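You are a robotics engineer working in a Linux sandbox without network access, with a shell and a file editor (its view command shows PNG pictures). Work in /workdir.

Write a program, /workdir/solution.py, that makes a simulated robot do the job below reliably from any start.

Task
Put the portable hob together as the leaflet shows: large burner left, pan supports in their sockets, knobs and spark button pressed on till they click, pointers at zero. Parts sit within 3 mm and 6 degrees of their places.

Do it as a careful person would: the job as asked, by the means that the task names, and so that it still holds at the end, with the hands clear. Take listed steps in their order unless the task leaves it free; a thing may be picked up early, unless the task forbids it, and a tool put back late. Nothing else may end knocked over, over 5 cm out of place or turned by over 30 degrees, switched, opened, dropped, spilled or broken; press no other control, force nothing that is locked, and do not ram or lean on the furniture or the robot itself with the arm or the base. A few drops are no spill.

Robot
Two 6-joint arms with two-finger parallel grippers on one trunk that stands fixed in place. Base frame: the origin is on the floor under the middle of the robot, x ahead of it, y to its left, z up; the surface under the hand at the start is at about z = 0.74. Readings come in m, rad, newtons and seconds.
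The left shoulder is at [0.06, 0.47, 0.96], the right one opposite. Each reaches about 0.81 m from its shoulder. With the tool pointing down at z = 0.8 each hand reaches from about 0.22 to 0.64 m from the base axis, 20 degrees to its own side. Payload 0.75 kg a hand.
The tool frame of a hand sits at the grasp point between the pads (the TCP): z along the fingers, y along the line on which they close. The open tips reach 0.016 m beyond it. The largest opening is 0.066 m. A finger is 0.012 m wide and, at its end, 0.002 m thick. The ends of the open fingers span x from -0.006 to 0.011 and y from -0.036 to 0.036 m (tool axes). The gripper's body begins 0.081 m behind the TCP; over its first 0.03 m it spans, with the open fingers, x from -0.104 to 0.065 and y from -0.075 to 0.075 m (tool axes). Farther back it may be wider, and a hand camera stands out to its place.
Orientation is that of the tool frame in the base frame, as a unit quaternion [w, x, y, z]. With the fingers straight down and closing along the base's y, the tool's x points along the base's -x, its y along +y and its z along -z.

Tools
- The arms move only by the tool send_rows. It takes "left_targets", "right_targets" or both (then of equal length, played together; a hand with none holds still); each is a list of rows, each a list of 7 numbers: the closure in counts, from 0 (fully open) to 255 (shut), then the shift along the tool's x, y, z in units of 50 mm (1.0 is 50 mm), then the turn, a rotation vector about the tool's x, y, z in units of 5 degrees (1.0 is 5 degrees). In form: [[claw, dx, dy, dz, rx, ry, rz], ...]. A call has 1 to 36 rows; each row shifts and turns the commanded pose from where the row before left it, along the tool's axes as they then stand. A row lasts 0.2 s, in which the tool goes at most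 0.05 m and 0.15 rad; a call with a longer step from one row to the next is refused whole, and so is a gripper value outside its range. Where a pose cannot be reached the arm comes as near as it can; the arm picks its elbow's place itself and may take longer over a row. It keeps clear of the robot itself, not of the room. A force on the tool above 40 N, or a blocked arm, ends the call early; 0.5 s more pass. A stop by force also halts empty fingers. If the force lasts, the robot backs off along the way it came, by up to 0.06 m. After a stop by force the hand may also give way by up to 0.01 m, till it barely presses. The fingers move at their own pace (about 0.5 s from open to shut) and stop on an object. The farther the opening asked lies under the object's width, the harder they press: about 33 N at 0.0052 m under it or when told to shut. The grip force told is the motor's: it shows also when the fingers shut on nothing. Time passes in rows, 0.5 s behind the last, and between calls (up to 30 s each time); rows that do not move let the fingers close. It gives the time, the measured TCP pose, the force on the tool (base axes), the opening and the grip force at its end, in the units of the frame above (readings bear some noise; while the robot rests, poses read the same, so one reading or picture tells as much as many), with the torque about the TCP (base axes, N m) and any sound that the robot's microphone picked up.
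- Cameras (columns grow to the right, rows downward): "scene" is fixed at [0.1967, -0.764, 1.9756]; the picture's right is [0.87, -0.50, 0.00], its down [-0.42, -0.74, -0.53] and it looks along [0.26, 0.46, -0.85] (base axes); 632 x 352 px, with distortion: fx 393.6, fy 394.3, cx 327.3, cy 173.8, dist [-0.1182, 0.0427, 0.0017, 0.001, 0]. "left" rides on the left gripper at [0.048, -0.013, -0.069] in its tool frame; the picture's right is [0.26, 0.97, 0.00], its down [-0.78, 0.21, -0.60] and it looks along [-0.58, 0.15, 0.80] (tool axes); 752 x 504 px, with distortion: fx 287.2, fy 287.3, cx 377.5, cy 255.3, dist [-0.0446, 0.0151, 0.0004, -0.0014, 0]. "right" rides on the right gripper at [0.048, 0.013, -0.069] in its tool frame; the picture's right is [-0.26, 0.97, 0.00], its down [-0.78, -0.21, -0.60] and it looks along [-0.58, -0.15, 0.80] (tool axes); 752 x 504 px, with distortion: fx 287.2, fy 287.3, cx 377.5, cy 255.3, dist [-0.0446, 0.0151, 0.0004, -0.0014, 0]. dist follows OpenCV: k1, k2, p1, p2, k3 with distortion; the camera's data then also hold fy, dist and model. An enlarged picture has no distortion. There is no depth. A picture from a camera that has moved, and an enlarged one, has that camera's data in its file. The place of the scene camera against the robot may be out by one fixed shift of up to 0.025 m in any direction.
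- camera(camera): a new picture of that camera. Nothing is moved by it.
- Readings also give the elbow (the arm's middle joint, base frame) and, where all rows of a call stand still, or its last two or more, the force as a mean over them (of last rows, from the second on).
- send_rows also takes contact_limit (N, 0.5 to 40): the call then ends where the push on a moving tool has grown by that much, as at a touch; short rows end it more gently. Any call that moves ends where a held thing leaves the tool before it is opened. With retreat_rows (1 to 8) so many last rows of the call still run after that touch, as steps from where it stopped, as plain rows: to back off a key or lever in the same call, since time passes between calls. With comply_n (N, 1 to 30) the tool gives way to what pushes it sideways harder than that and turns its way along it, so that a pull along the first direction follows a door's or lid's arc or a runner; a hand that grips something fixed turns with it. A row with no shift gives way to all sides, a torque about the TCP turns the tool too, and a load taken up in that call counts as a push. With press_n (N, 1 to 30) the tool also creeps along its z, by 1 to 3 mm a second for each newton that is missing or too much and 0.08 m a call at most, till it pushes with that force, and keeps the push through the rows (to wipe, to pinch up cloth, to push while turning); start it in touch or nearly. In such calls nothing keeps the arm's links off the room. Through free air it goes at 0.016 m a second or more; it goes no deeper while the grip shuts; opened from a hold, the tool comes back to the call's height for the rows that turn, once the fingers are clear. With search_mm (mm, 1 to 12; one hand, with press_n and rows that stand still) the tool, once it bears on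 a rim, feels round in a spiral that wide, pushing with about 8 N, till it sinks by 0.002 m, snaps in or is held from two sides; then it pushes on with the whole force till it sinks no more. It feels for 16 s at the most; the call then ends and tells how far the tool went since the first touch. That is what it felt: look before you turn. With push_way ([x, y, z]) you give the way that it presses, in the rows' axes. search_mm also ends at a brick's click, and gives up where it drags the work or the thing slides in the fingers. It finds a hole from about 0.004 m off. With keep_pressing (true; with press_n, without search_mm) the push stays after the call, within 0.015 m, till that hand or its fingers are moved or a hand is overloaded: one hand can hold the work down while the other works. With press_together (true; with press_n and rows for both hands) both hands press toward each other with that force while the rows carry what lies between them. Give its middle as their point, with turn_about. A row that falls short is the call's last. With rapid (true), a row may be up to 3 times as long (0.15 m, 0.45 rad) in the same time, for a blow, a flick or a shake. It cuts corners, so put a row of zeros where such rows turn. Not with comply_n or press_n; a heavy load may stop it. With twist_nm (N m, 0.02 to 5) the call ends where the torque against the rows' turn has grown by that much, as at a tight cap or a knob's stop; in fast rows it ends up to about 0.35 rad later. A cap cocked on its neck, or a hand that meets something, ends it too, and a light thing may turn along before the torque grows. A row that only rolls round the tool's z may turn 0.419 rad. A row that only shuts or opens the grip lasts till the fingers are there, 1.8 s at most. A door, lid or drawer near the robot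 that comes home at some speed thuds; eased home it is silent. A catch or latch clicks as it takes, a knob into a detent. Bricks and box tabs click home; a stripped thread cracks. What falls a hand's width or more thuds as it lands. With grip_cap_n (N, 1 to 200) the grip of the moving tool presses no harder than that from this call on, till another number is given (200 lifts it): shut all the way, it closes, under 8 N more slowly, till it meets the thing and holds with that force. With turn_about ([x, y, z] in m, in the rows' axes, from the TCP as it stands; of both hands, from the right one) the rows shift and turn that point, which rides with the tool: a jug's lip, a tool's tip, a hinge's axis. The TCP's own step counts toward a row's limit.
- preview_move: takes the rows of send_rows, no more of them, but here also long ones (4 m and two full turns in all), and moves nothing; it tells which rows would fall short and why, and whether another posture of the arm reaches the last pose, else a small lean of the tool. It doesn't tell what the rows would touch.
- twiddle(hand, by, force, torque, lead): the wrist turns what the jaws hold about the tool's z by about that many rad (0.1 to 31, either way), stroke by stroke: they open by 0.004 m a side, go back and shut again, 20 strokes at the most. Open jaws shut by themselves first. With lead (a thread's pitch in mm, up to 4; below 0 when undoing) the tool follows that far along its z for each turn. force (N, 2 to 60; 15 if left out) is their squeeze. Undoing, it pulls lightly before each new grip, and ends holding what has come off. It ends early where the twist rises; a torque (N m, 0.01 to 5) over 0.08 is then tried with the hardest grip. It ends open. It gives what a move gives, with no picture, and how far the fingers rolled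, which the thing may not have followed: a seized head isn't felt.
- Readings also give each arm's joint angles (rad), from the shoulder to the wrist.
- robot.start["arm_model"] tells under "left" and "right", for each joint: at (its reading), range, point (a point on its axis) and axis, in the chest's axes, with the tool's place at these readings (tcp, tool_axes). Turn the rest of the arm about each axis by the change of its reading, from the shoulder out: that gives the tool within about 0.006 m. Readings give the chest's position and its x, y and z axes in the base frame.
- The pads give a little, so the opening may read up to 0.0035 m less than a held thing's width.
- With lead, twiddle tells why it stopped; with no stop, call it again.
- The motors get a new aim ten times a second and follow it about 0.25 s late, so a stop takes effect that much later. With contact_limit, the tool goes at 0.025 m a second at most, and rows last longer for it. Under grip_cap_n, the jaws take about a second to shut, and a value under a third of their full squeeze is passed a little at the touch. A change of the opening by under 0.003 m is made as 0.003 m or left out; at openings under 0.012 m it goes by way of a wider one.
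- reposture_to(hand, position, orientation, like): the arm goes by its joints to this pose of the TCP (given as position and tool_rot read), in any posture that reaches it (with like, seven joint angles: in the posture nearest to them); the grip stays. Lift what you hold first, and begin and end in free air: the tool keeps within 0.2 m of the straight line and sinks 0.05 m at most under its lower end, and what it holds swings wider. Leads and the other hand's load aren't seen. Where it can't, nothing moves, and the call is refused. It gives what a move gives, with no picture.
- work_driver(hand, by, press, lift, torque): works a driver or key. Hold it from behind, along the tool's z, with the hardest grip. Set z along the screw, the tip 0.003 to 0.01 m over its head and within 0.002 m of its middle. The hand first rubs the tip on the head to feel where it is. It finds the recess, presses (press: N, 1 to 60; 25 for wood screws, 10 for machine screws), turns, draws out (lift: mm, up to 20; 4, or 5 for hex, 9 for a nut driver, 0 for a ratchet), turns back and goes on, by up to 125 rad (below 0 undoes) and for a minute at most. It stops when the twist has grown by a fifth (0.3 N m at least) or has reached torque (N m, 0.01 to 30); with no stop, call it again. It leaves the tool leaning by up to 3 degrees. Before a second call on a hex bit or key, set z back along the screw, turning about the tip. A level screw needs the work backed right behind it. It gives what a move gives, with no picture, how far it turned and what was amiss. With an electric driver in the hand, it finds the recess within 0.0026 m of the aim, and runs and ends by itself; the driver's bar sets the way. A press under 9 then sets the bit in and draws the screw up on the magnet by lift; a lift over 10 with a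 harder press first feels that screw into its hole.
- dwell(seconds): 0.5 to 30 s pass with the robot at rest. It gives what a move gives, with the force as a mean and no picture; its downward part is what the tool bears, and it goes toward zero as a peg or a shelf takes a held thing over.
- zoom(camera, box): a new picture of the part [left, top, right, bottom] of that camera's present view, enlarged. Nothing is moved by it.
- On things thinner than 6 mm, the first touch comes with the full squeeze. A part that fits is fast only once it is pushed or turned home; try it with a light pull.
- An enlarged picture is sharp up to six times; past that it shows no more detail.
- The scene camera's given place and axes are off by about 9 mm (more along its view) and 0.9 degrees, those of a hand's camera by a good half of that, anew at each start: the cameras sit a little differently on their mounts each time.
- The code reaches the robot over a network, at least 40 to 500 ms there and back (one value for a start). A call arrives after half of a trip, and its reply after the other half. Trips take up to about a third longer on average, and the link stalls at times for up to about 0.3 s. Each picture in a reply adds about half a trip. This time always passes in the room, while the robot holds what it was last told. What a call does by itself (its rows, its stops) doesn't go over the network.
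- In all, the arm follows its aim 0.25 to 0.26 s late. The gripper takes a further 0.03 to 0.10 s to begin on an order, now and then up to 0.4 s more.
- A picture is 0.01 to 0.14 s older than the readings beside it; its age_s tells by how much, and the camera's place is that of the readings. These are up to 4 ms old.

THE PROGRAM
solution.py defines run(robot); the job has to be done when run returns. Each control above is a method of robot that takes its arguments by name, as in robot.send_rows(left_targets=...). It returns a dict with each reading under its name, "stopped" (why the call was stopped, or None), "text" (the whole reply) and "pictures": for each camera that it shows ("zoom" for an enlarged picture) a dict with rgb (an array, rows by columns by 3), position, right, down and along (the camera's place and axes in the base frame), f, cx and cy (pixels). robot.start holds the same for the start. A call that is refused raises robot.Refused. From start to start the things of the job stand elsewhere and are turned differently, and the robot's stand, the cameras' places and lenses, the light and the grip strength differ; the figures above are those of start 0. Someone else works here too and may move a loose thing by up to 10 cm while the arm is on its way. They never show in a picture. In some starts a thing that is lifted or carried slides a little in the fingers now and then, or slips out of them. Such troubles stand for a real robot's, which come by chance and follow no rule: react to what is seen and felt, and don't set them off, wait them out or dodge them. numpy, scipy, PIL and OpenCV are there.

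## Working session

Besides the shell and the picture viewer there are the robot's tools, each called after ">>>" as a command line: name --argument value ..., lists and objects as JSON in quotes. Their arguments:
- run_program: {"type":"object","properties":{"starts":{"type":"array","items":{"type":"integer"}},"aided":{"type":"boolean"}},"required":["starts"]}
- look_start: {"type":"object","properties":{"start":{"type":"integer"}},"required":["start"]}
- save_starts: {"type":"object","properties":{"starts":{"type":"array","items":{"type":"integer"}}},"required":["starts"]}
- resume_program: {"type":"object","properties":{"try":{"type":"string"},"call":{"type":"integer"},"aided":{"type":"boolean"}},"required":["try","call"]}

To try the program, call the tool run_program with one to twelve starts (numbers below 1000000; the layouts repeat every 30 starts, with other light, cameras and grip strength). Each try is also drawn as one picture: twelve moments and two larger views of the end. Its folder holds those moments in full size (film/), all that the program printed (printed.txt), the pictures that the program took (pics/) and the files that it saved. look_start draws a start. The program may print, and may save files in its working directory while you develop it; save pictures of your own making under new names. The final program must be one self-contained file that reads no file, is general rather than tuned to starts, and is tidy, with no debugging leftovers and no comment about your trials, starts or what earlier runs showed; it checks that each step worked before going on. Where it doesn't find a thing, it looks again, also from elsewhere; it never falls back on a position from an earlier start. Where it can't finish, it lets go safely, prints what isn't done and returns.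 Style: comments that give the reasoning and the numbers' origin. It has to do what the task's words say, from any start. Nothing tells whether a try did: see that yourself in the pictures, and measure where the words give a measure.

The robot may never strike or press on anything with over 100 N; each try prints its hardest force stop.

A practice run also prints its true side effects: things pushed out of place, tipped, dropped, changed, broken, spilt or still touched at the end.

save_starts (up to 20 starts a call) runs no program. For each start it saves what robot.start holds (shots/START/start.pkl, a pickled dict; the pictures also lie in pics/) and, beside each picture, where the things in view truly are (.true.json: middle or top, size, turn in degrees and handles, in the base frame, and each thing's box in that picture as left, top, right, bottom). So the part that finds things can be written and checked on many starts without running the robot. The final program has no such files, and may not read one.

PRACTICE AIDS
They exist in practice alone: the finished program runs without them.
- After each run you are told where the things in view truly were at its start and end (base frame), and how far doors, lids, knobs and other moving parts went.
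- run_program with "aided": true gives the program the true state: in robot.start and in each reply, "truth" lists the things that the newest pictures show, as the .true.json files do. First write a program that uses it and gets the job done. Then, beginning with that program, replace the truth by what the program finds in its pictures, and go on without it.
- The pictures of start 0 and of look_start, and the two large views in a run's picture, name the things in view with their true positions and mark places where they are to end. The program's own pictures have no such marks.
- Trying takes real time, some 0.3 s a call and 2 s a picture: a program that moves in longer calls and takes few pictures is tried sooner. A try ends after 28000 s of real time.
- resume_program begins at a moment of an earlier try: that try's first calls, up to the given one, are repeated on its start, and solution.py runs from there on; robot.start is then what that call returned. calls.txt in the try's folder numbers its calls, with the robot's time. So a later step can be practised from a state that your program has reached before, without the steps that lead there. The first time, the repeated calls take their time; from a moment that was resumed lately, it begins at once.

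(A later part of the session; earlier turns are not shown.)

```bash
cd /workdir && cat src/d_hand.py src/e_arm.py
```

```text
# ---------------------------------------------------------------- the hand
# The grip frame has the tool's axes; its origin is midway between the very ends of the fingers.

def claw_for(opening):
    return float(np.clip(255 * (1 - opening / FULL_OPENING), 0, 255))


def finger_outline(opening):
    """The edges near both fingertips that the hand's camera sees against the ground."""
    lines = []
    for side in (1, -1):
        front, back = np.array([4.95, side * opening / 2, 0]), np.array([-4.95, side * opening / 2, 0])
        outer = front + [0, side * 2.1, 0]
        chain = [(outer + 24 * np.array([0.203, side * 0.437, -1]), outer), (front, back),
                 (back, back + 30 * np.array([-0.358, side * 0.1, -1]))]
        lines += [line(a, b, side, 16, 0.12) for a, b in chain]
    return np.vstack(lines)


def finger_solids(opening, margin=1.2):
    """Each finger as a wedge, with the block at its root."""
    solids = []
    for side in (1, -1):
        wedge = np.array([[0, 0, 1, 0], [0, -1, -0.1, 0], [0, 1, 0.437, 2.1], [-1, 0, 0.358, 4.95],
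                          [1, 0, 0.37, 4.95], [1, 0.47, 0.41, 5.95]])
        root = np.array([[0, 0, 1, -50], [0, -1, -0.1, 0], [0, 1, 0, 45], [-1, 0, 0, 35], [1, 0, 0.2, 13]])
        for planes in (wedge, root):
            planes = np.vstack([planes, [0, 0, -1, 62.0]])          # cut off before the camera
            planes[:, 3] += planes[:, 1] * opening / 2 + margin * norm(planes[:, :3])
            solids.append(planes * [1, side, 1, 1])
    return solids


def in_sight(cameras, X):
    """Which points a camera sees well: from above, and beyond the open fingers or between them."""
    c = apply(inv(cameras), X)
    across, down = np.abs(c[..., 0] / c[..., 2]), c[..., 1] / c[..., 2]
    free = np.where(down < -0.36, (across < 1.1) & (down > -0.76), (across < 0.2) & (down < 0.6))
    return free & (c[..., 2] > 0) & (cameras[:, None, 2, 3] - X[:, 2] > 0.75 * norm(c))


# ---------------------------------------------------------------- the arms

class Setback(Exception):
    """A step did not work out; the part is looked at afresh and tried again."""


class Arm:
    """One arm: its kinematics, the errors of its readings, and moves that allow for its friction.

    Joint angles q are the readings without the dummy third one, signed as on the right arm.
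    """

    LIMITS = np.array([[-3.05, -1.81, 0.2, -3.05, 0.0, -3.05], [3.05, 1.22, 3.1, 3.05, 2.19, 3.05]])
    # From comparing commands with readings: how far a joint hangs below its command, per m of the hand's
    # lever; half the band in which friction holds it (the shoulder's grows with the lever); and its scatter.
    SAG = np.array([0, 34, 29, 41, 5, 0]) / 1000
    PLAY, PLAY_PER_LEVER = np.array([[1.1, 0, 8.2, 1.3, 3.3, 2.2], [0, 28, 0, 0, 0, 0]]) / 1000
    SCATTER = np.array([1.2, 3, 6, 4, 4, 4]) / 1000
    STIFFNESS = np.array([300, 290, 300, 90, 90, 90])   # N m per rad, from pressing on a firm top
    TIP = np.array([2.0, 0.0, 16.0])     # the fingers' ends in the tool frame, from the robot's description
    # Prior spread of the calibration: joint zeros, sag under gravity, shoulder's place, camera's mount.
    SPREAD = np.r_[0.008, 0.02, 0.008, 0.05, 0.05, 0.07, 0.01, 0.015, 0.02, 0.02, 8, 8, 4, np.full(3, 0.012), np.full(3, 8.0)]

    def __init__(self, robot, side):
        self.robot, self.side = robot, side
        model = robot.start['arm_model'][side]
        points = 1000 * np.array(model['point'])
        self.shoulder = points[1] + [0, 0, 1000 * robot.start['chest position'][2]]
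        self.signs = np.array([1, 1, 1, 1, 1, 1] if model['axis'][0][2] > 0 else [-1, 1, 1, -1, 1, -1])
        self.upper, self.fore = norm(points[3] - points[1]), norm(points[5] - points[3])
        self.hand = norm(1000 * np.array(model['tcp']) - points[5])
        rise = points[3] - points[1]
        outward = rise[:2] @ unit(points[5, :2] - points[1, :2])
        self.upright = np.arctan2(rise[2], outward) + model['at'][1]     # the upper arm's slope at q = 0
        self.sounds = ''
        self.read(robot.start)

        picture = robot.start['pictures'][side]
        camera = shift(1000 * np.array(picture['position']))
        camera[:3, :3] = Rotation.from_matrix(np.array([picture[k] for k in ('right', 'down', 'along')]).T).as_matrix()
        self.given_mount = inv(self.forward(self.q)) @ camera
        self.lens = picture['f'], np.array([picture['cx'], picture['cy']]), np.array(picture['rgb'].shape[1::-1])
        self.errors = np.zeros(len(self.SPREAD))
        self.grip_to_camera = shift(-self.TIP) @ self.given_mount
        self.sightings, self.knows_fingertips = [], False

        self.held = None       # the pose in the grip frame of what it holds
        self.command, self.claw = self.q.copy(), 0.0
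        self.drift = np.zeros(6)     # what the joints lately were off beyond sag and play

    def read(self, reply):
        self.q = self.signs * np.delete(reply[self.side + '_joint angles'], 2)
        self.opening = 1000 * reply[self.side + '_width']
        self.force = np.array(reply[self.side + '_ft_force'])
        self.sounds += str(reply.get('heard') or '')
        self.reply = reply

    # -- kinematics

    def links(self, q):
        """The frames at the elbow, the wrist and the tool."""
        q = np.moveaxis(q, -1, 0)
        elbow = shift(self.shoulder) @ turn(2, q[0]) @ turn(1, q[1] - self.upright) @ shift(self.upper, 0, 0)
        wrist = elbow @ turn(1, self.upright + q[2] - np.pi / 2) @ shift(self.fore, 0, 0) @ turn(0, q[3])
        tool = wrist @ turn(1, q[4]) @ turn(0, q[5]) @ shift(self.hand, 0, 0) @ turn(1, np.pi / 2)
        return elbow, wrist, tool

    def forward(self, q):
        return self.links(q)[2]

    def inverse(self, tool):
        """Joint angles (elbow up, wrist bent down) for a tool pose, and by how many mm it is out of reach."""
        wrist = tool[..., :3, 3] - self.hand * tool[..., :3, 2] - self.shoulder
        waist = np.arctan2(wrist[..., 1], wrist[..., 0])
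        rise = np.arctan2(wrist[..., 2], norm(wrist[..., :2]))
        a, b = self.upper, self.fore
        span = np.clip(norm(wrist), 150, a + b - 6)       # the last 6 mm would need a straight elbow
        shoulder = self.upright - rise - np.arccos((a * a + span ** 2 - b * b) / (2 * a * span))
        dip = np.arccos((b * b + span ** 2 - a * a) / (2 * b * span)) - rise
        M = turn(1, -dip) @ turn(2, -waist) @ tool @ turn(1, -np.pi / 2)
        q = [waist, shoulder, dip + np.pi / 2 - shoulder, np.arctan2(M[..., 1, 0], -M[..., 2, 0]),
             np.arccos(np.clip(M[..., 0, 0], -1, 1)), np.arctan2(M[..., 0, 1], M[..., 0, 2])]
        return np.stack(q, -1), np.abs(norm(wrist) - span)

    def levers(self, q):
        """The lever in m that a weight in the hand has about each joint."""
        elbow, wrist, tool = self.links(q)
        joints = [(elbow[..., :3, 1], self.shoulder), (elbow[..., :3, 1], elbow[..., :3, 3]),
                  (wrist[..., :3, 0], wrist[..., :3, 3]), (wrist[..., :3, 1], wrist[..., :3, 3])]
        levers = [np.cross(tool[..., :3, 3] - place, axis)[..., 2] / 1000 for axis, place in joints]
        return np.insert(np.stack(levers, -1), [0, 4], 0, axis=-1)

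    def bend(self, q, errors):
        """True minus read joint angles: a zero error, and a give that grows with the lever."""
        return errors[:6] + np.r_[0, errors[6:10], 0] * self.levers(q)

    def camera_at(self, q, errors=None):
        errors = self.errors if errors is None else errors
        return shift(errors[10:13]) @ self.forward(q + self.bend(q, errors)) @ self.given_mount @ pose_of(errors[13:])

    def grip_at(self, q):
        return self.camera_at(q) @ inv(self.grip_to_camera)

    @property
    def grip(self):
        return self.grip_at(self.q)

    def solve(self, grip):
        """The readings at which the grip frame truly has that pose, and whether the arm can go there."""
        mount = self.given_mount @ pose_of(self.errors[13:])
        true, short = self.inverse(shift(-self.errors[10:13]) @ grip @ self.grip_to_camera @ inv(mount))
        q = true - self.bend(true - self.errors[:6], self.errors)
        q = true - self.bend(q, self.errors)
        # The wrist's two rolls line up at q[4] = 0 and would swing wildly near there.
        free = np.all((q > self.LIMITS[0] + 0.06) & (q < self.LIMITS[1] - 0.06), axis=-1) & (q[..., 4] > 0.14)
        return q, free & (q[..., 2] > 0.36) & (short < 0.5)

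    def reach(self, grip, point=(0, 0, 0)):
        """The joint angles for a grip pose. If the arm is too short, the hand leans so that the point still gets there."""
        low, high = self.LIMITS[0] + [0.03, 0.03, 0.12, 0.03, 0.1, 0.03], self.LIMITS[1] - 0.03

        def misses(q):
            miss = inv(grip) @ self.grip_at(q)
            return np.r_[apply(miss, np.array(point)) - point, 20 * vector_of(miss)[:3]]

        return least_squares(misses, np.clip(self.solve(grip)[0], low, high), bounds=(low, high), max_nfev=20).x

    def raised(self, q, height):
        """The joint angles with the tool that much higher, and drawn in if the arm is too short for that."""
        q = self.inverse(shift(0, 0, height) @ self.forward(q))[0] if height > 0 else q
        return np.clip(q, *self.LIMITS)

    # -- moves

    def send(self, commands, rest=2):
        """Command a list of joint angles, one row each. Returns why the arm was stopped, if it was."""
        rows = []
        for command in commands:
            whole = vector_of(inv(self.forward(self.command)) @ self.forward(command))
            count = int(max(norm(whole[3:]) / 45, norm(whole[:3]) / 0.135)) + 1        # within a row's limits
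            poses = self.forward(np.linspace(self.command, command, count + 1))
            rows += [[self.claw, *step[3:] / 50, *step[:3] / (5 * DEG)] for step in vector_of(inv(poses[:-1]) @ poses[1:])]
            self.command = command
        rows = np.array(rows + [[self.claw, 0, 0, 0, 0, 0, 0]] * rest).tolist()
        for first in range(0, len(rows), 36):
            self.read(self.robot.send_rows(**{self.side + '_targets': rows[first:first + 36]}))
            stopped = self.reply['stopped']
            if stopped:
                self.restart()
                return stopped
        return None

    def command_for(self, q, way):
        """The command that brings the joints to q when they move that way (1, -1, or 0 to stay put)."""
        levers = self.levers(q)
        return q + way * (self.PLAY + self.PLAY_PER_LEVER * np.abs(levers)) - self.SAG * levers - self.drift

    def follow(self, path, pace=10.0, gain=0.6):
        """Go through a list of joint angles at a pace of so many mm a row.

        Where the fingertips end up corrects the drift, by that gain. The drift changes from place
        to place, so a long way starts without it.
        """
        commands, start = [], self.q
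        self.drift *= np.exp(-(norm(path[-1] - start) / 0.6) ** 2)
        for end in path:
            fine = self.forward(np.linspace(start, end, 9))
            steps = 8 * np.abs(vector_of(inv(fine[:-1]) @ fine[1:]))
            rows = max(norm(steps[:, 3:]).max() / pace, norm(steps[:, :3]).max() / 0.11, np.abs(end - start).max() / 0.15)
            commands += list(self.command_for(np.linspace(start, end, int(rows) + 2), np.clip((end - start) / self.SCATTER, -1, 1)))
            start = end
        stopped = self.send(commands)
        if stopped:
            raise Setback(stopped)
        self.drift += gain * np.clip(self.q - self.aim(self.grip_at(start)[:3, 3]), -0.02, 0.02)

    def rates(self, q):
        """Where the fingertips are, and how they move with each joint (3 x 6)."""
        places = self.grip_at(q + 1e-4 * np.eye(7, 6, -1))[:, :3, 3]
        return places[0], (places[1:] - places[0]).T / 1e-4

    def aim(self, place):
        """The joint angles that bring the fingertips to a place, with the wrist as it stands."""
        q = self.q.copy()
        for _ in range(4):
            here, rates = self.rates(q)
            q[:3] += np.clip(np.linalg.solve(rates[:, :3], place - here), -0.15, 0.15)
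            q[2] = max(q[2], 0.3)       # short of a straight elbow
        return q

    def push(self, q, force):
        """Bear down from q with so many N: each soft joint is commanded beyond its place by its share of the load."""
        turns = self.rates(q)[1].T @ (-force * UP) / 1000 / self.STIFFNESS
        return self.send(list(np.linspace(self.command, self.command_for(q, np.clip(turns / 0.01, -1, 1)) + turns, 4)[1:]), rest=3)

    def restart(self):
        """Make the commanded pose known: have the robot take the present pose as its aim."""
        self.command = self.command_for(self.q, 0)
        tool = self.forward(self.command)
        x, y, z, w = Rotation.from_matrix(tool[:3, :3]).as_quat()
        self.read(self.robot.reposture_to(hand=self.side, position=(tool[:3, 3] / 1000).tolist(), orientation=[w, x, y, z],
                                          like=np.insert(self.signs * self.command, 2, 0).tolist()))

    def set_opening(self, opening, rows=4):
        self.claw = claw_for(opening)
        self.send([], rest=rows)

    # -- pictures

    def look(self, points=None):
        """A picture that is free of distortion, enlarged as far as it still shows the points."""
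        f, centre, size = self.lens
        camera = self.camera_at(self.q)
        low, high = np.zeros(2), size.astype(float)
        if points is not None:
            c = apply(inv(camera), points)
            pixels = np.clip(c[:, :2] / np.maximum(c[:, 2:], 1) * f + centre, 0, size)
            half = size / 2 * np.clip(np.max(np.ptp(pixels, axis=0) / size), 1 / 5, 1)
            middle = np.clip((pixels.min(axis=0) + pixels.max(axis=0)) / 2, half, size - half)
            low, high = middle - half, middle + half
        picture = self.robot.zoom(camera=self.side, box=[int(v) for v in (*low, *high)])['pictures']['zoom']
        return View(picture, camera, [(self.grip, partial(hidden_by, solid)) for solid in finger_solids(self.opening)])

    # -- calibration

    def note_hob(self, fit):
        """Keep a view of the hob for the calibration; the encoders' steps add 0.4 mm and 0.1 degrees of noise."""
        covariance = inv(fit.information + 1e-6 * np.eye(6)) + np.diag([0.0017] * 3 + [0.4] * 3) ** 2
        self.sightings.append((self.q.copy(), inv(fit.view.camera) @ fit.pose, inv(np.linalg.cholesky(covariance))))

    def calibrate(self, hob, trust):
        """Fit the arm's errors and the hob's place (known to trust mm) to all views of the hob."""
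        q, seen, weights = (np.array(column) for column in zip(*self.sightings))
        spread = np.r_[self.SPREAD, trust, trust, trust / 200]

        def placed(x):
            return hob @ shift(x[-3], x[-2], 0) @ turn(2, x[-1])

        def misses(y):
            x = y * spread
            miss = vector_of(inv(self.camera_at(q, x[:-3]) @ seen) @ placed(x))
            return np.r_[np.einsum('nij,nj->ni', weights, miss).ravel(), y]

        x = least_squares(misses, np.r_[self.errors, 0, 0, 0] / spread, loss='soft_l1', f_scale=3).x * spread
        self.errors = x[:-3]
        return placed(x)

    def find_fingertips(self):
        """Measure where the fingertips lie before the camera; wants a bright ground behind them."""
        guess = self.camera_at(self.q) @ inv(self.given_mount @ pose_of(self.errors[13:])) @ shift(self.TIP)
        outline = finger_outline(self.opening)
        view = self.look(apply(guess, np.vstack([outline[:, :3] + [dx, 0, 0] for dx in (-10, 10)])))
        view.blinds = []
        fit = Fit(view, lambda eye: outline, guess, [0.008] * 3 + [5] * 3)
        if fit.support > 0.8:
            self.grip_to_camera, self.knows_fingertips = inv(fit.pose) @ view.camera, True
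```

```bash
cd /workdir && cat src/f_room.py; cat harness.py xall.py build.py; cat mock.py; cat sm.py lg.sh
```

```text
# ---------------------------------------------------------------- the room, and ways through it

def hand_points(opening):
    """Points on the hand's underside, in the grip frame: fingers, their rail, the camera, the block opposite."""
    back = np.array([0, 3, 6, 10, 15, 21, 28, 36, 45, 55, 66, 78.0])[:, None]
    edges = [((4.95, 0), (0.37, 0.1)), ((-4.95, 0), (-0.36, 0.1)), ((4.95, 2.1), (0.21, 0.44)), ((-4.95, 2.1), (-0.21, 0.44))]
    finger = np.vstack([[x, y + opening / 2, 0] + back * [dx, dy, -1] for (x, y), (dx, dy) in edges])
    rail = grid([-30, 26], np.linspace(-75, 75, 11), [-95])
    camera = grid([38, 63], [-25, 0, 25], [-82, -105])
    block = grid([-67, -87, -106], [-22, 0, 22], [-106, -130])
    wrist = np.vstack([ring_points(40, z, 8) for z in (-170, -220)])
    return np.vstack([finger, finger * [1, -1, 1], rail, camera, block, wrist])


class Part:
    """One piece of the kit: its seat in the hob's frame, and its pose when it was last seen."""

    def __init__(self, name, kind, x, y, z):
        self.name, self.kind, self.seat = name, kind, shift(x, y, z)
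        self.pose, self.fitted, self.clicked = None, False, False
        self.lost_at = None         # where to look for it when its pose is not known

    def lose(self):
        if self.pose is not None:
            self.pose, self.lost_at = None, self.pose[:3, 3]


def kit():
    """The parts in the leaflet's order. Of each pair, the one that may have to change hands comes first."""
    liner, support, knob = Liner(), Support(), Knob()
    return [Part('right drip liner', liner, 0, RIGHT, 0), Part('left drip liner', liner, 0, LEFT, 0),
            Part('small burner head', Head(22), 0, RIGHT, 0.5), Part('large burner head', Head(29), 0, LEFT, 0.5),
            Part('large flame ring', Ring(29, 19), 0, LEFT, 28), Part('small flame ring', Ring(22, 12), 0, RIGHT, 28),
            Part('large burner cap', Cap(29), 0, LEFT, 38.5), Part('small burner cap', Cap(22), 0, RIGHT, 38.5),
            Part('left pan support', support, 0, LEFT, 0), Part('right pan support', support, 0, RIGHT, 0),
            Part('right knob', knob, SPINDLE_X, RIGHT, 1.2), Part('spark button', Button(), SPINDLE_X, 0, 1.2),
            Part('left knob', knob, SPINDLE_X, LEFT, 1.2)]


class Room:
    """What is known to stand on the table."""

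    FAR = 50.0      # clearances are not told apart beyond this

    def __init__(self):
        self.hob = None
        self.parts = kit()

    def others(self, part):
        return [other for other in self.parts if other is not part and other.pose is not None]

    def blinds(self, part=None):
        """All parts but that one, as things that block the sight."""
        return [(other.pose, other.kind.hides) for other in self.others(part)]

    def clearance(self, X, part=None):
        """How far each point is from everything but that part."""
        if self.hob is None:
            return np.minimum(X[..., 2] - HOB_TOP - 70, self.FAR)
        on_hob = apply(inv(self.hob), X)
        body = np.max(np.abs(on_hob - HOB_MIDDLE) - HOB_HALF, axis=-1)
        leaflet = 0.9 * (LEAFLET_X + 0.45 * (X[..., 2] - TABLE) - on_hob[..., 0])      # it leans back
        floor = BOARD if part is None or part.pose is None else np.clip(part.pose[2, 3], TABLE, BOARD)
        gap = np.minimum.reduce([body, leaflet, X[..., 2] - floor]).clip(max=self.FAR)
        groups = [(other.pose, other.kind.columns) for other in self.others(part)] + [(self.hob, HOB_COLUMNS)]
        for T, columns in groups:
            tops, radii = apply(T, columns[:, [0, 1, 3]]), columns[:, 2]
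            near = (X[..., 2] < tops[:, 2].max() + gap) & (norm(X[..., :2] - T[:2, 3]) < (norm(columns[:, :2]) + radii).max() + gap)
            aside = np.abs((X[near][:, :2] @ [1, 1j])[:, None] - tops[:, :2] @ [1, 1j]) - radii
            gap[near] = np.minimum(gap[near], np.maximum(aside, X[near][:, 2:] - tops[:, 2]).min(axis=1))
        return gap

    def costs(self, arm, grips, part):
        """The joint angles for grip poses at a part, and how awkward each is (infinite: not possible)."""
        q, ok = arm.solve(grips)
        points = hand_points(part.kind.opening)
        margin = 1.5 + 0.05 * norm(points)            # the hand's turn is less certain than its place
        room = np.min(self.clearance(apply(grips[ok], points), part) / margin, axis=-1)
        cost = np.full(ok.shape, np.inf)
        strain = 0.15 / q[ok, 4] + 0.3 / (q[ok, 2] - 0.25) + 0.1 * q[ok, 3] ** 2
        cost[ok] = np.where(room > 0.1, 3 / np.abs(room) + 10 * (room < 1) + strain, np.inf)
        return q, cost

    def plan(self, arm, part, source, goal):
        """The best way for an arm to move a part: its cost, and the grip poses in the part's and the goal's frame."""
        kind = part.kind
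        holds, effort = kind.grips()
        steps = kind.symmetry or 72
        turns = turn(2, np.arange(steps) * 2 * np.pi / steps)
        holds = turns @ holds[:, None]
        (q_from, cost_from), (q_to, cost_to) = (self.costs(arm, T @ holds, part) for T in (source, goal))
        total = effort[:, None, None] + cost_from[:, :, None] + cost_to[:, None]
        total += 0.1 * np.abs(q_from[:, :, None] - q_to[:, None]).max(axis=-1)
        grip, i, j = np.unravel_index(np.argmin(total), total.shape)
        return total[grip, i, j], holds[grip, i], holds[grip, j]

    def stops(self, part):
        """Free places on the hob, in its frame, where a part can be put down and taken anew."""
        kind = part.kind
        if kind.entry > 10 and not kind.clicks:          # it has a hole or a stem: on a burner's boss
            twins = [other for other in self.parts if type(other.kind) is type(kind) and other is not part]
            return [twin.seat for twin in twins if twin.pose is None or norm((self.hob @ twin.seat - twin.pose)[:2, 3]) > 40]
        places = [shift(SPINDLE_X, y, 0) for y in (45, -45, 145, -145)]
        rim = ring_points(kind.radius, 5, 16)
        free = [T for T in places if self.clearance(apply(self.hob @ T, rim), part).min() > 4]
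        return [T @ turn(2, yaw) for T in free for yaw in np.arange(0, 360 if kind.symmetry else 1, 20) * DEG]

    def path(self, arm, goal, load=None):
        """Joint angles up, across and down to the goal, no higher than clears the hand and its load."""
        points = hand_points(arm.opening)
        if load is not None:
            points = np.vstack([points, apply(arm.held, load.kind.hull())])
        ends = np.array([arm.q, goal])
        lowest = apply(arm.grip_at(ends), points)[..., 2].min(axis=1)
        at_ends = self.clearance(apply(arm.grip_at(ends), points), load).min(axis=1)
        wanted = 22.0 if np.abs(goal - arm.q).max() > 0.2 else min(at_ends.min() - 2, 22.0)
        for level in lowest.min() + np.arange(0, 260, 10):
            raised = np.array([arm.raised(q, max(level - z, 0)) for q, z in zip(ends, lowest)])
            if self.clearance(apply(arm.grip_at(np.linspace(*raised, 30)), points), load).min() >= wanted:
                break
        return [q for q, z in zip(raised, lowest) if level > z] + [goal]

    def vantages(self, arm, target, distances, margin=30.0):
        """Joint angles from which the camera sees the target past the fingers, and how steeply it looks down."""
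        azimuth, lean, roll, distance = grid(np.arange(-7, 8) * 0.25, np.arange(1, 8) * 0.12,
                                             np.arange(8) * np.pi / 4, distances).T
        grips = leaning(azimuth, lean, roll)
        cameras = grips @ arm.grip_to_camera
        rays = cameras[:, :3, :3] @ unit(np.array([0, -0.42, 1]))
        grips[:, :3, 3] = target - rays * distance[:, None] - cameras[:, :3, 3]
        q, ok = arm.solve(grips)
        ok &= (rays[:, 2] < -0.7) & (np.abs(q[:, 3]) < 2) & (q[:, 4] > 0.3) & (q[:, 2] > 0.45)
        ok[ok] = self.clearance(apply(grips[ok], hand_points(FULL_OPENING))).min(axis=1) >= margin
        return q[ok], -rays[ok, 2]


# ======== development harness (not part of the final program)
import pickle, sys, time, traceback, os
np.set_printoptions(precision=2, suppress=True, linewidth=220)
class Rec:
    def __init__(s, robot, n0=0):
        s.r=robot; s.start=robot.start; s.Refused=robot.Refused; s.log=[]; s.n=n0; s.notes=[]
    def __getattr__(s, name):
        f=getattr(s.r,name)
        def call(**kw):
            s.n+=1
            rep=f(**kw)
            slim=dict(rep); slim['pictures']={k:{a:b for a,b in p.items() if a!='rgb'} for k,p in (rep.get('pictures') or {}).items()}
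            s.log.append((s.n,name,kw,slim))
            if name not in('zoom','camera'):
                extra=[l for l in rep['text'].split('\n') if l and not l.startswith(('left_','right_','chest','time')) and 'joints allow' not in l and 'stops so far' not in l and l!=rep['stopped']]
                if extra or rep['stopped']: print('  call',s.n,name,rep['stopped'],extra)
            return rep
        return call
def note(robot,**kw): robot.notes.append(dict(n=robot.n,**kw))
def dev(main,robot,n0=0):
    out=sys.stdout; sys.stdout=open('log.txt','w',buffering=1); rec=Rec(robot,n0); t=time.process_time()
    try: main(rec)
    except BaseException as e: traceback.print_exc(file=sys.stdout); print(repr(e),file=out)
    finally:
        st={k:v for k,v in rec.start.items() if k!='pictures'}; st['pictures']={k:{a:(b if a!='rgb' else np.zeros(b.shape[:2]+(0,))) for a,b in p.items()} for k,p in (rec.start.get('pictures') or {}).items()}
        pickle.dump(dict(start=st,log=rec.log,notes=rec.notes),open('log.pkl','wb'))
        print('calls',rec.n,'cpu',round(time.process_time()-t),file=out); sys.stdout.close(); sys.stdout=out

def instrument(rec):
    """log fits and moves"""
    G=globals(); st={}
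    def wrapm(cls,name,after):
        f=getattr(cls,name)
        def g(self,*a,**k):
            r=f(self,*a,**k); after(self,r,*a,**k); return r
        setattr(cls,name,g)
    def T(): return 'n%d t%.0f'%(rec.n,next((l[3]['time_s'] for l in rec.log[::-1] if 'time_s' in l[3]),0))
    def looked(arm,v,*a,**k):
        st['v']=v; st['n']=rec.n; note(rec,kind='look',side=arm.side,camera=v.camera,grip=arm.grip,opening=arm.opening,q=arm.q,hob=st['job'].room.hob if 'job' in st else None,held=arm.held)
    wrapm(Arm,'look',looked)
    def fitted(fit,r,view,model,start,*a,**k):
        name=type(model.__self__).__name__+str(int(model.__self__.radius)) if hasattr(model,'__self__') else model.__name__
        caller=[f.name for f in traceback.extract_stack()]
        o=fit.outline()
        note(rec,kind='fit',name=name,pose=fit.pose,start=start,support=fit.support,count=fit.count,pix=st['v'].project(o[:,:3]),spot='spot' in caller)
        if 'locate_held' in caller: rec.notes.pop()
        elif 'spot' not in caller:
            d=vector_of(inv(start)@fit.pose); print(T(),'  fit',name,'sup %.2f n %d'%(fit.support,fit.count),'d',np.round(d[:3]/DEG,1),np.round(d[3:],1))
    wrapm(Fit,'__init__',fitted)
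    lh=G['locate_held']
    def locate_held(view,kind,start,grip):
        fit=lh(view,kind,start,grip); fitted(fit,None,view,kind.outline,start) if False else None
        name=type(kind).__name__+str(int(kind.radius)); o=fit.outline(); d=vector_of(inv(grip)@fit.pose@inv(start)@grip)
        note(rec,kind='fit',name=name,pose=fit.pose,start=start,support=fit.support,count=fit.count,pix=st['v'].project(o[:,:3]),spot=False,held=True)
        print(T(),'  held',name,'sup %.2f n %d'%(fit.support,fit.count),'d',np.round(d[:3]/DEG,1),np.round(d[3:],1)); return fit
    G['locate_held']=locate_held
    ff=Arm.follow
    def follow(arm,path,*a,**k):
        q0=arm.q; r=ff(arm,path,*a,**k); e=arm.grip[:3,3]-arm.grip_at(path[-1])[:3,3]
        print(T(),'  mv',arm.side[0],len(path),'by',np.round(arm.grip_at(path[-1])[:3,3]-arm.grip_at(q0)[:3,3],1),'err',np.round(e,1),'dq',np.round(1e3*(arm.q-path[-1])).astype(int),'F',np.round(arm.force).astype(int),'w %.1f'%arm.opening); return r
    Arm.follow=follow
    wrapm(Arm,'push',lambda arm,r,q,f:print(T(),' push',f,arm.grip[:3,3],arm.force))
    wrapm(Arm,'set_opening',lambda arm,r,*a,**k:print(T(),' opening',a,'%.1f'%arm.opening,arm.reply[arm.side+'_grasp_force']))
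    wrapm(Job,'calibrate',lambda j,r,arm:print(T(),'CAL',arm.side,arm.errors[:10]/DEG,arm.errors[10:13],arm.errors[13:16]/DEG,arm.errors[16:],vector_of(j.room.hob)))
    wrapm(Job,'take_stock',lambda j,r,v:print(T(),'stock',[(p.name,np.round(p.pose[:3,3]).tolist(),round(yaw_of(p.pose)/DEG)) for p in j.room.parts if p.pose is not None and not p.fitted and st.get(p.name) is not p.pose and not st.update({p.name:p.pose})]))
    def routed(j,r,p):
        f=lambda G:'az%4.0f lean%3.0f %s'%(np.arctan2(G[1,2],G[0,2])/DEG,np.arccos(-G[2,2])/DEG,'top' if G[2,0]>0 else 'bot')
        print(T(),'ROUTE',p.name,r[2].side,f(p.pose@r[0]),'->',f(j.room.hob@r[3]@r[1]),r[3][:3,3])
    wrapm(Job,'route',routed)
    wrapm(Job,'see_held',lambda j,seat,arm,p,g:print(T(),' held vs seat',np.round(vector_of(inv(seat)@p.pose)*([1/DEG]*3+[1]*3),1)))
    wrapm(Job,'is_seated',lambda j,r,p:print(T(),'SEATED?',p.name,r,None if p.pose is None else np.round(np.array(offset(j.room.hob@p.seat,p.pose,p.kind))*[1,1,1/DEG],1)))
    ji=Job.__init__
    def init(j,*a): ji(j,*a); st['job']=j
    Job.__init__=init
    return st
def checkpoint(job,rec):
    for a in job.arms: a.robot=None
    open('ck%d.pkl'%rec.n,'wb').write(pickle.dumps(freeze(job)))
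    for a in job.arms: a.robot=rec
    print('CHECKPOINT',rec.n)
def freeze(job):
    arms=[{k:v for k,v in a.__dict__.items() if k not in('robot','reply')} for a in job.arms]
    parts=[{k:v for k,v in p.__dict__.items() if k not in('kind','seat')} for p in job.room.parts]
    return dict(arms=arms,parts=parts,hob=job.room.hob,out=[job.arms.index(a) for a in job.out],arm=job.arms.index(job.arm))
def thaw(rec,folder,n):
    import glob
    d=glob.glob('/workdir/runs/'+folder+'*')[0]; x=pickle.load(open(d+'/ck%d.pkl'%n,'rb'))
    real=rec.start; rec.start=pickle.load(open(d+'/log.pkl','rb'))['start']; job=Job(rec); rec.n=n
    for a,v in zip(job.arms,x['arms']): a.__dict__.update(v); a.reply=real
    for p,v in zip(job.room.parts,x['parts']): p.__dict__.update(v)
    job.room.hob=x['hob']; job.out=[job.arms[i] for i in x['out']]; job.arm=job.arms[x['arm']]
    return job
START=int(os.getcwd().rsplit('start',1)[1].split('_')[0]) if 'start' in os.getcwd() else -1
def main(robot):
    instrument(robot); job=Job(robot); job.prepare(); checkpoint(job,robot)
    for part in job.room.parts:
        job.install(part); checkpoint(job,robot)
    job.park(job.arm)
def run(robot): dev(main,robot)
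import sys,glob
lib=''.join(open(f).read() for f in sorted(glob.glob('/workdir/src/*.py')))
open('/workdir/lib.py','w').write(lib)
if len(sys.argv)>1:
    open('/workdir/solution.py','w').write(lib if sys.argv[1]=='final' else lib.replace('def run(robot)','def run_job(robot)')+open('/workdir/harness.py').read()+open(sys.argv[1]).read())
"""python mock.py START : runs solution.py against a fake robot with stubbed vision"""
import sys,os,pickle,json,numpy as np,types
sys.path.insert(0,'/workdir')
from t import setup
s=int(sys.argv[1]); d=f'/tmp/mock/m_start{s}'; os.makedirs(d,exist_ok=True)
tarms,world=setup(s); start=pickle.load(open(f'/workdir/shots/{s}/start.pkl','rb'))
os.chdir(d); S=types.ModuleType('S'); exec(compile(open('/workdir/solution.py').read(),'solution.py','exec'),S.__dict__)
from lib import *
import inspect,textwrap
exec(textwrap.dedent(inspect.getsource(Arm.inverse)).replace('a + b - 6','a + b - .5').replace('def inverse','def inverse2')); Arm.inverse=inverse2
rng=np.random.default_rng(s); opts=sys.argv[2:]
class Fake:
    class Refused(Exception): pass
    def __init__(r):
        r.start=start; r.A={a.side:a for a in tarms}; r.t=0; r.hold={}; r.worst=99; r.pics=0; r.calls=0
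        for a in tarms: a.cmd=a.forward(a.q); a.w=66; a.lag=np.array([0,19,12,0,2,0])/1e3
    def reply(r,stopped=None,text=''):
        o=dict(stopped=stopped,text=text,time_s=r.t,pictures={},heard=text[7:] or None)
        for k,a in r.A.items(): o.update({k+'_joint angles':np.insert(a.signs*a.q,2,0),k+'_width':a.w/1e3,k+'_ft_force':[0,0,0],k+'_grasp_force':0})
        return o
    def go(r,a,j):
        c,short=a.inverse(a.cmd); c=c+j; old=a.q; lv=a.levers(a.q); pl=a.PLAY+a.PLAY_PER_LEVER*abs(lv); a.q=np.clip(a.q,c+a.SAG*lv-pl,c+a.SAG*lv+pl)
        if np.abs(a.q-old).max()>0.4: print('MOCK joint jump',a.q,old)
        h=r.hold.get(a.side)
        if h:
            p,T=h; p.pose=a.grip@T
            for other in world.parts:
                seat=world.hob@other.seat
                if type(other.kind) is type(p.kind) and norm(seat[:2,3]-p.pose[:2,3])<25 and p.pose[2,3]<seat[2,3]-.3:
                    a.q=a.aim(a.grip[:3,3]+seat[:3,3]-p.pose[:3,3]); p.pose=a.grip@T
        near=min(world.parts,key=lambda p:norm(p.pose[:2,3]-a.grip[:2,3])-(44 if p.kind.radius>50 else 0))
        c=world.clearance(apply(a.grip,hand_points(a.w)),h[0] if h else near).min()
        if c<0: print('MOCK touch %.1f'%c,a.side,a.grip[:3,3].round())
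    def send_rows(r,**k):
        side='left' if 'left_targets' in k else 'right'; a=r.A[side]; rows=np.array(k[side+'_targets']); r.calls+=1
        assert 1<=len(rows)<=36 and norm(rows[:,1:4]).max()<=1 and norm(rows[:,4:]).max()*5*DEG<=.15 and np.isfinite(rows).all()
        j=rng.normal(size=6)*[1,1,2,2,2,2]/1e3; r.t+=.75+.2*len(rows); text=''
        for row in rows:
            want=66*(1-row[0]/255); h=r.hold.get(side)
            if h and want>h[0].kind.width+1:
                p=h[0]; p.pose=upright(p.pose); del r.hold[side]; h=None
            if not h and want<1 and a.w>want+1:
                for p in world.parts:
                    g=apply(inv(p.pose),a.grip[:3,3]); r0=51 if p.kind.radius==57.5 else 44 if p.kind.radius==71 else 0
                    if abs(norm(g[:2])-r0)<4 and abs(g[2]-p.kind.grip_height)<5: h=r.hold[side]=(p,inv(a.grip)@p.pose)
            a.w=h[0].kind.width-.5 if h else want
            a.cmd=a.cmd@pose_of(np.r_[row[4:]*5*DEG,row[1:4]*50]); r.go(a,j)
            if h and h[0].kind.clicks and a.cmd[2,3]<a.forward(a.q)[2,3]-8: text='heard: snap'
            if h and 'drop' in opts and h[0].pose[2,3]>830 and rng.random()<.01:
                p=h[0]; T=upright(p.pose); on=np.all(np.abs(apply(inv(world.hob),T[:3,3])-HOB_MIDDLE)[:2]<HOB_HALF[:2]); T[2,3]=HOB_TOP if on else BOARD; p.pose=T; del r.hold[side]; a.w=0
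                print('MOCK drop',p.name,T[:3,3]); return r.reply('the thing left the tool')
        return r.reply(text=text)
    def reposture_to(r,hand,position,orientation,like):
        a=r.A[hand]; a.cmd=a.forward(a.signs*np.delete(like,2)); r.go(a,0); r.t+=1; return r.reply()
    def zoom(r,camera,box):
        a=r.A[camera]; f,c,size=a.lens; assert 0<=box[0]<box[2]<=size[0] and 0<=box[1]<box[3]<=size[1],box
        r.cam=a.camera_at(a.q); k=size[0]/(box[2]-box[0]); r.t+=.4; r.pics+=1
        return dict(pictures=dict(zoom=dict(rgb=np.zeros((size[1],size[0],3),np.uint8),f=f*k,cx=(c[0]-box[0])*k,cy=(c[1]-box[1])*k)))
def same(a,b): return type(a).__name__==type(b).__name__ and a.radius==b.radius
del S.Fit.pose
def finit(f,view,model,start,sigma,about=None,search=True):
    span=[2*max(sigma[3:])] if sigma is not None else [0]
    f.view,f.model,f.pose,f.support,f.count,f.information,f.spread=view,model,start,0,0,np.eye(6)*[1e6,1e6,1e6,9,9,9],np.ones(6)*.1
    E=view.camera@inv(r.cam)
    if hasattr(model,'__self__'):
        k=model.__self__; c=[E@p.pose for p in world.parts if same(p.kind,k) and norm((E@p.pose)[:3,3]-start[:3,3])<max(span)+5]
        if not c: return
        n=k.symmetry; y=yaw_of(inv(c[0])@start); f.pose=c[0]@turn(2,y-wrap(y,2*np.pi/n) if n else y)
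    elif model.__name__=='hob_outline': f.pose=E@world.hob
    o=f.outline(); f.count=len(o); f.support=1. if f.count>=12 else 0
S.Fit.__init__=finit
S.find_hob=lambda v:(lambda f:f if f.count>120 else None)(S.Fit(v,S.hob_outline,world.hob,None))
S.spot=lambda v,k,level:[S.Fit(v,k.outline,p.pose,None) for p in world.parts if same(p.kind,k) and abs(p.pose[2,3]-level)<10 and v.sees(apply(p.pose,ring_points(k.radius,k.height,16))).mean()>.8]
for K in (S.Liner,S.Head,S.Ring,S.Cap,S.Support,S.Knob,S.Button): K.plausible=lambda *a:True
S.headings=lambda v,k,T:T
r=Fake(); S.run(r)
ok=[p.name for p in world.parts if not any(same(q.kind,p.kind) and norm((world.hob@p.seat)[:3,3]-q.pose[:3,3])<3 for q in world.parts)]
print('start',s,'time %.0f calls %d pics %d'%(r.t,r.calls,r.pics),'not seated:',ok)
"""python sm.py RUN : per start: setbacks, sounds, tries per place, max force"""
import sys,glob,re,os
from off import *
for d in sorted(glob.glob('/workdir/runs/'+sys.argv[1]+'*'),key=lambda d:int(re.findall(r'start(\d+)',d)[0])):
    print('==',os.path.basename(d)); n=0; cur=None; tries=[]; last=''
    for l in open(d+'/log.txt'):
        l=l.rstrip(); m=re.match(r'n(\d+) t(\d+)',l)
        if m: n=int(m[1])
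        if 'ROUTE' in l:
            cur=[re.search(r'ROUTE (.*?) (left|right) az',l)[1],0,n]; tries.append(cur)
        elif ' mv ' in l and re.search(r'mv . 2 by',l) and 'held vs' in last and cur: cur[1]+=1
        elif 'SEATED' in l:
            o=[float(x) for x in re.findall(r'-?\d+\.\d*',l.split('[')[-1])] if '[' in l else [99]
            if 'False' in l and o[0]<20 or 'True' in l and (o[0]>1.7 or abs(o[1])>1.7 or o[2]>3): print('  ',l)
        elif not m and not l.startswith(('CHECK','  File','    ','Traceback')) and 'snap' not in l: print('   n%d'%n,l[:170])
        last=l
    print('   multi:',[(a,b,c) for a,b,c in tries if b>1])
    L=Log(d); F=[(round(norm(np.array(l[3][s+'_mean force']))),l[0]) for l in L.log if l[1]=='send_rows' for s in('left','right') if s+'_mean force' in l[3] and s+'_targets' in l[2]]
    print('   forces',sorted(F)[::-1][:6])
#!/bin/bash
# lg.sh RUN a b [all]
d=$(ls -d /workdir/runs/$1* | head -1)
awk -v a=$2 -v b=$3 '{ if (match($0,/^n[0-9]+/)) n=substr($0,2,RLENGTH-1)+0; if (n>=a && n<=b) print }' $d/log.txt | grep -v "^  File\|^    " | ( [ -z "$4" ] && grep -v "fit hob" || cat ) | sed 's/  */ /g; s/\[ /[/g; s/ \]/]/g'
```

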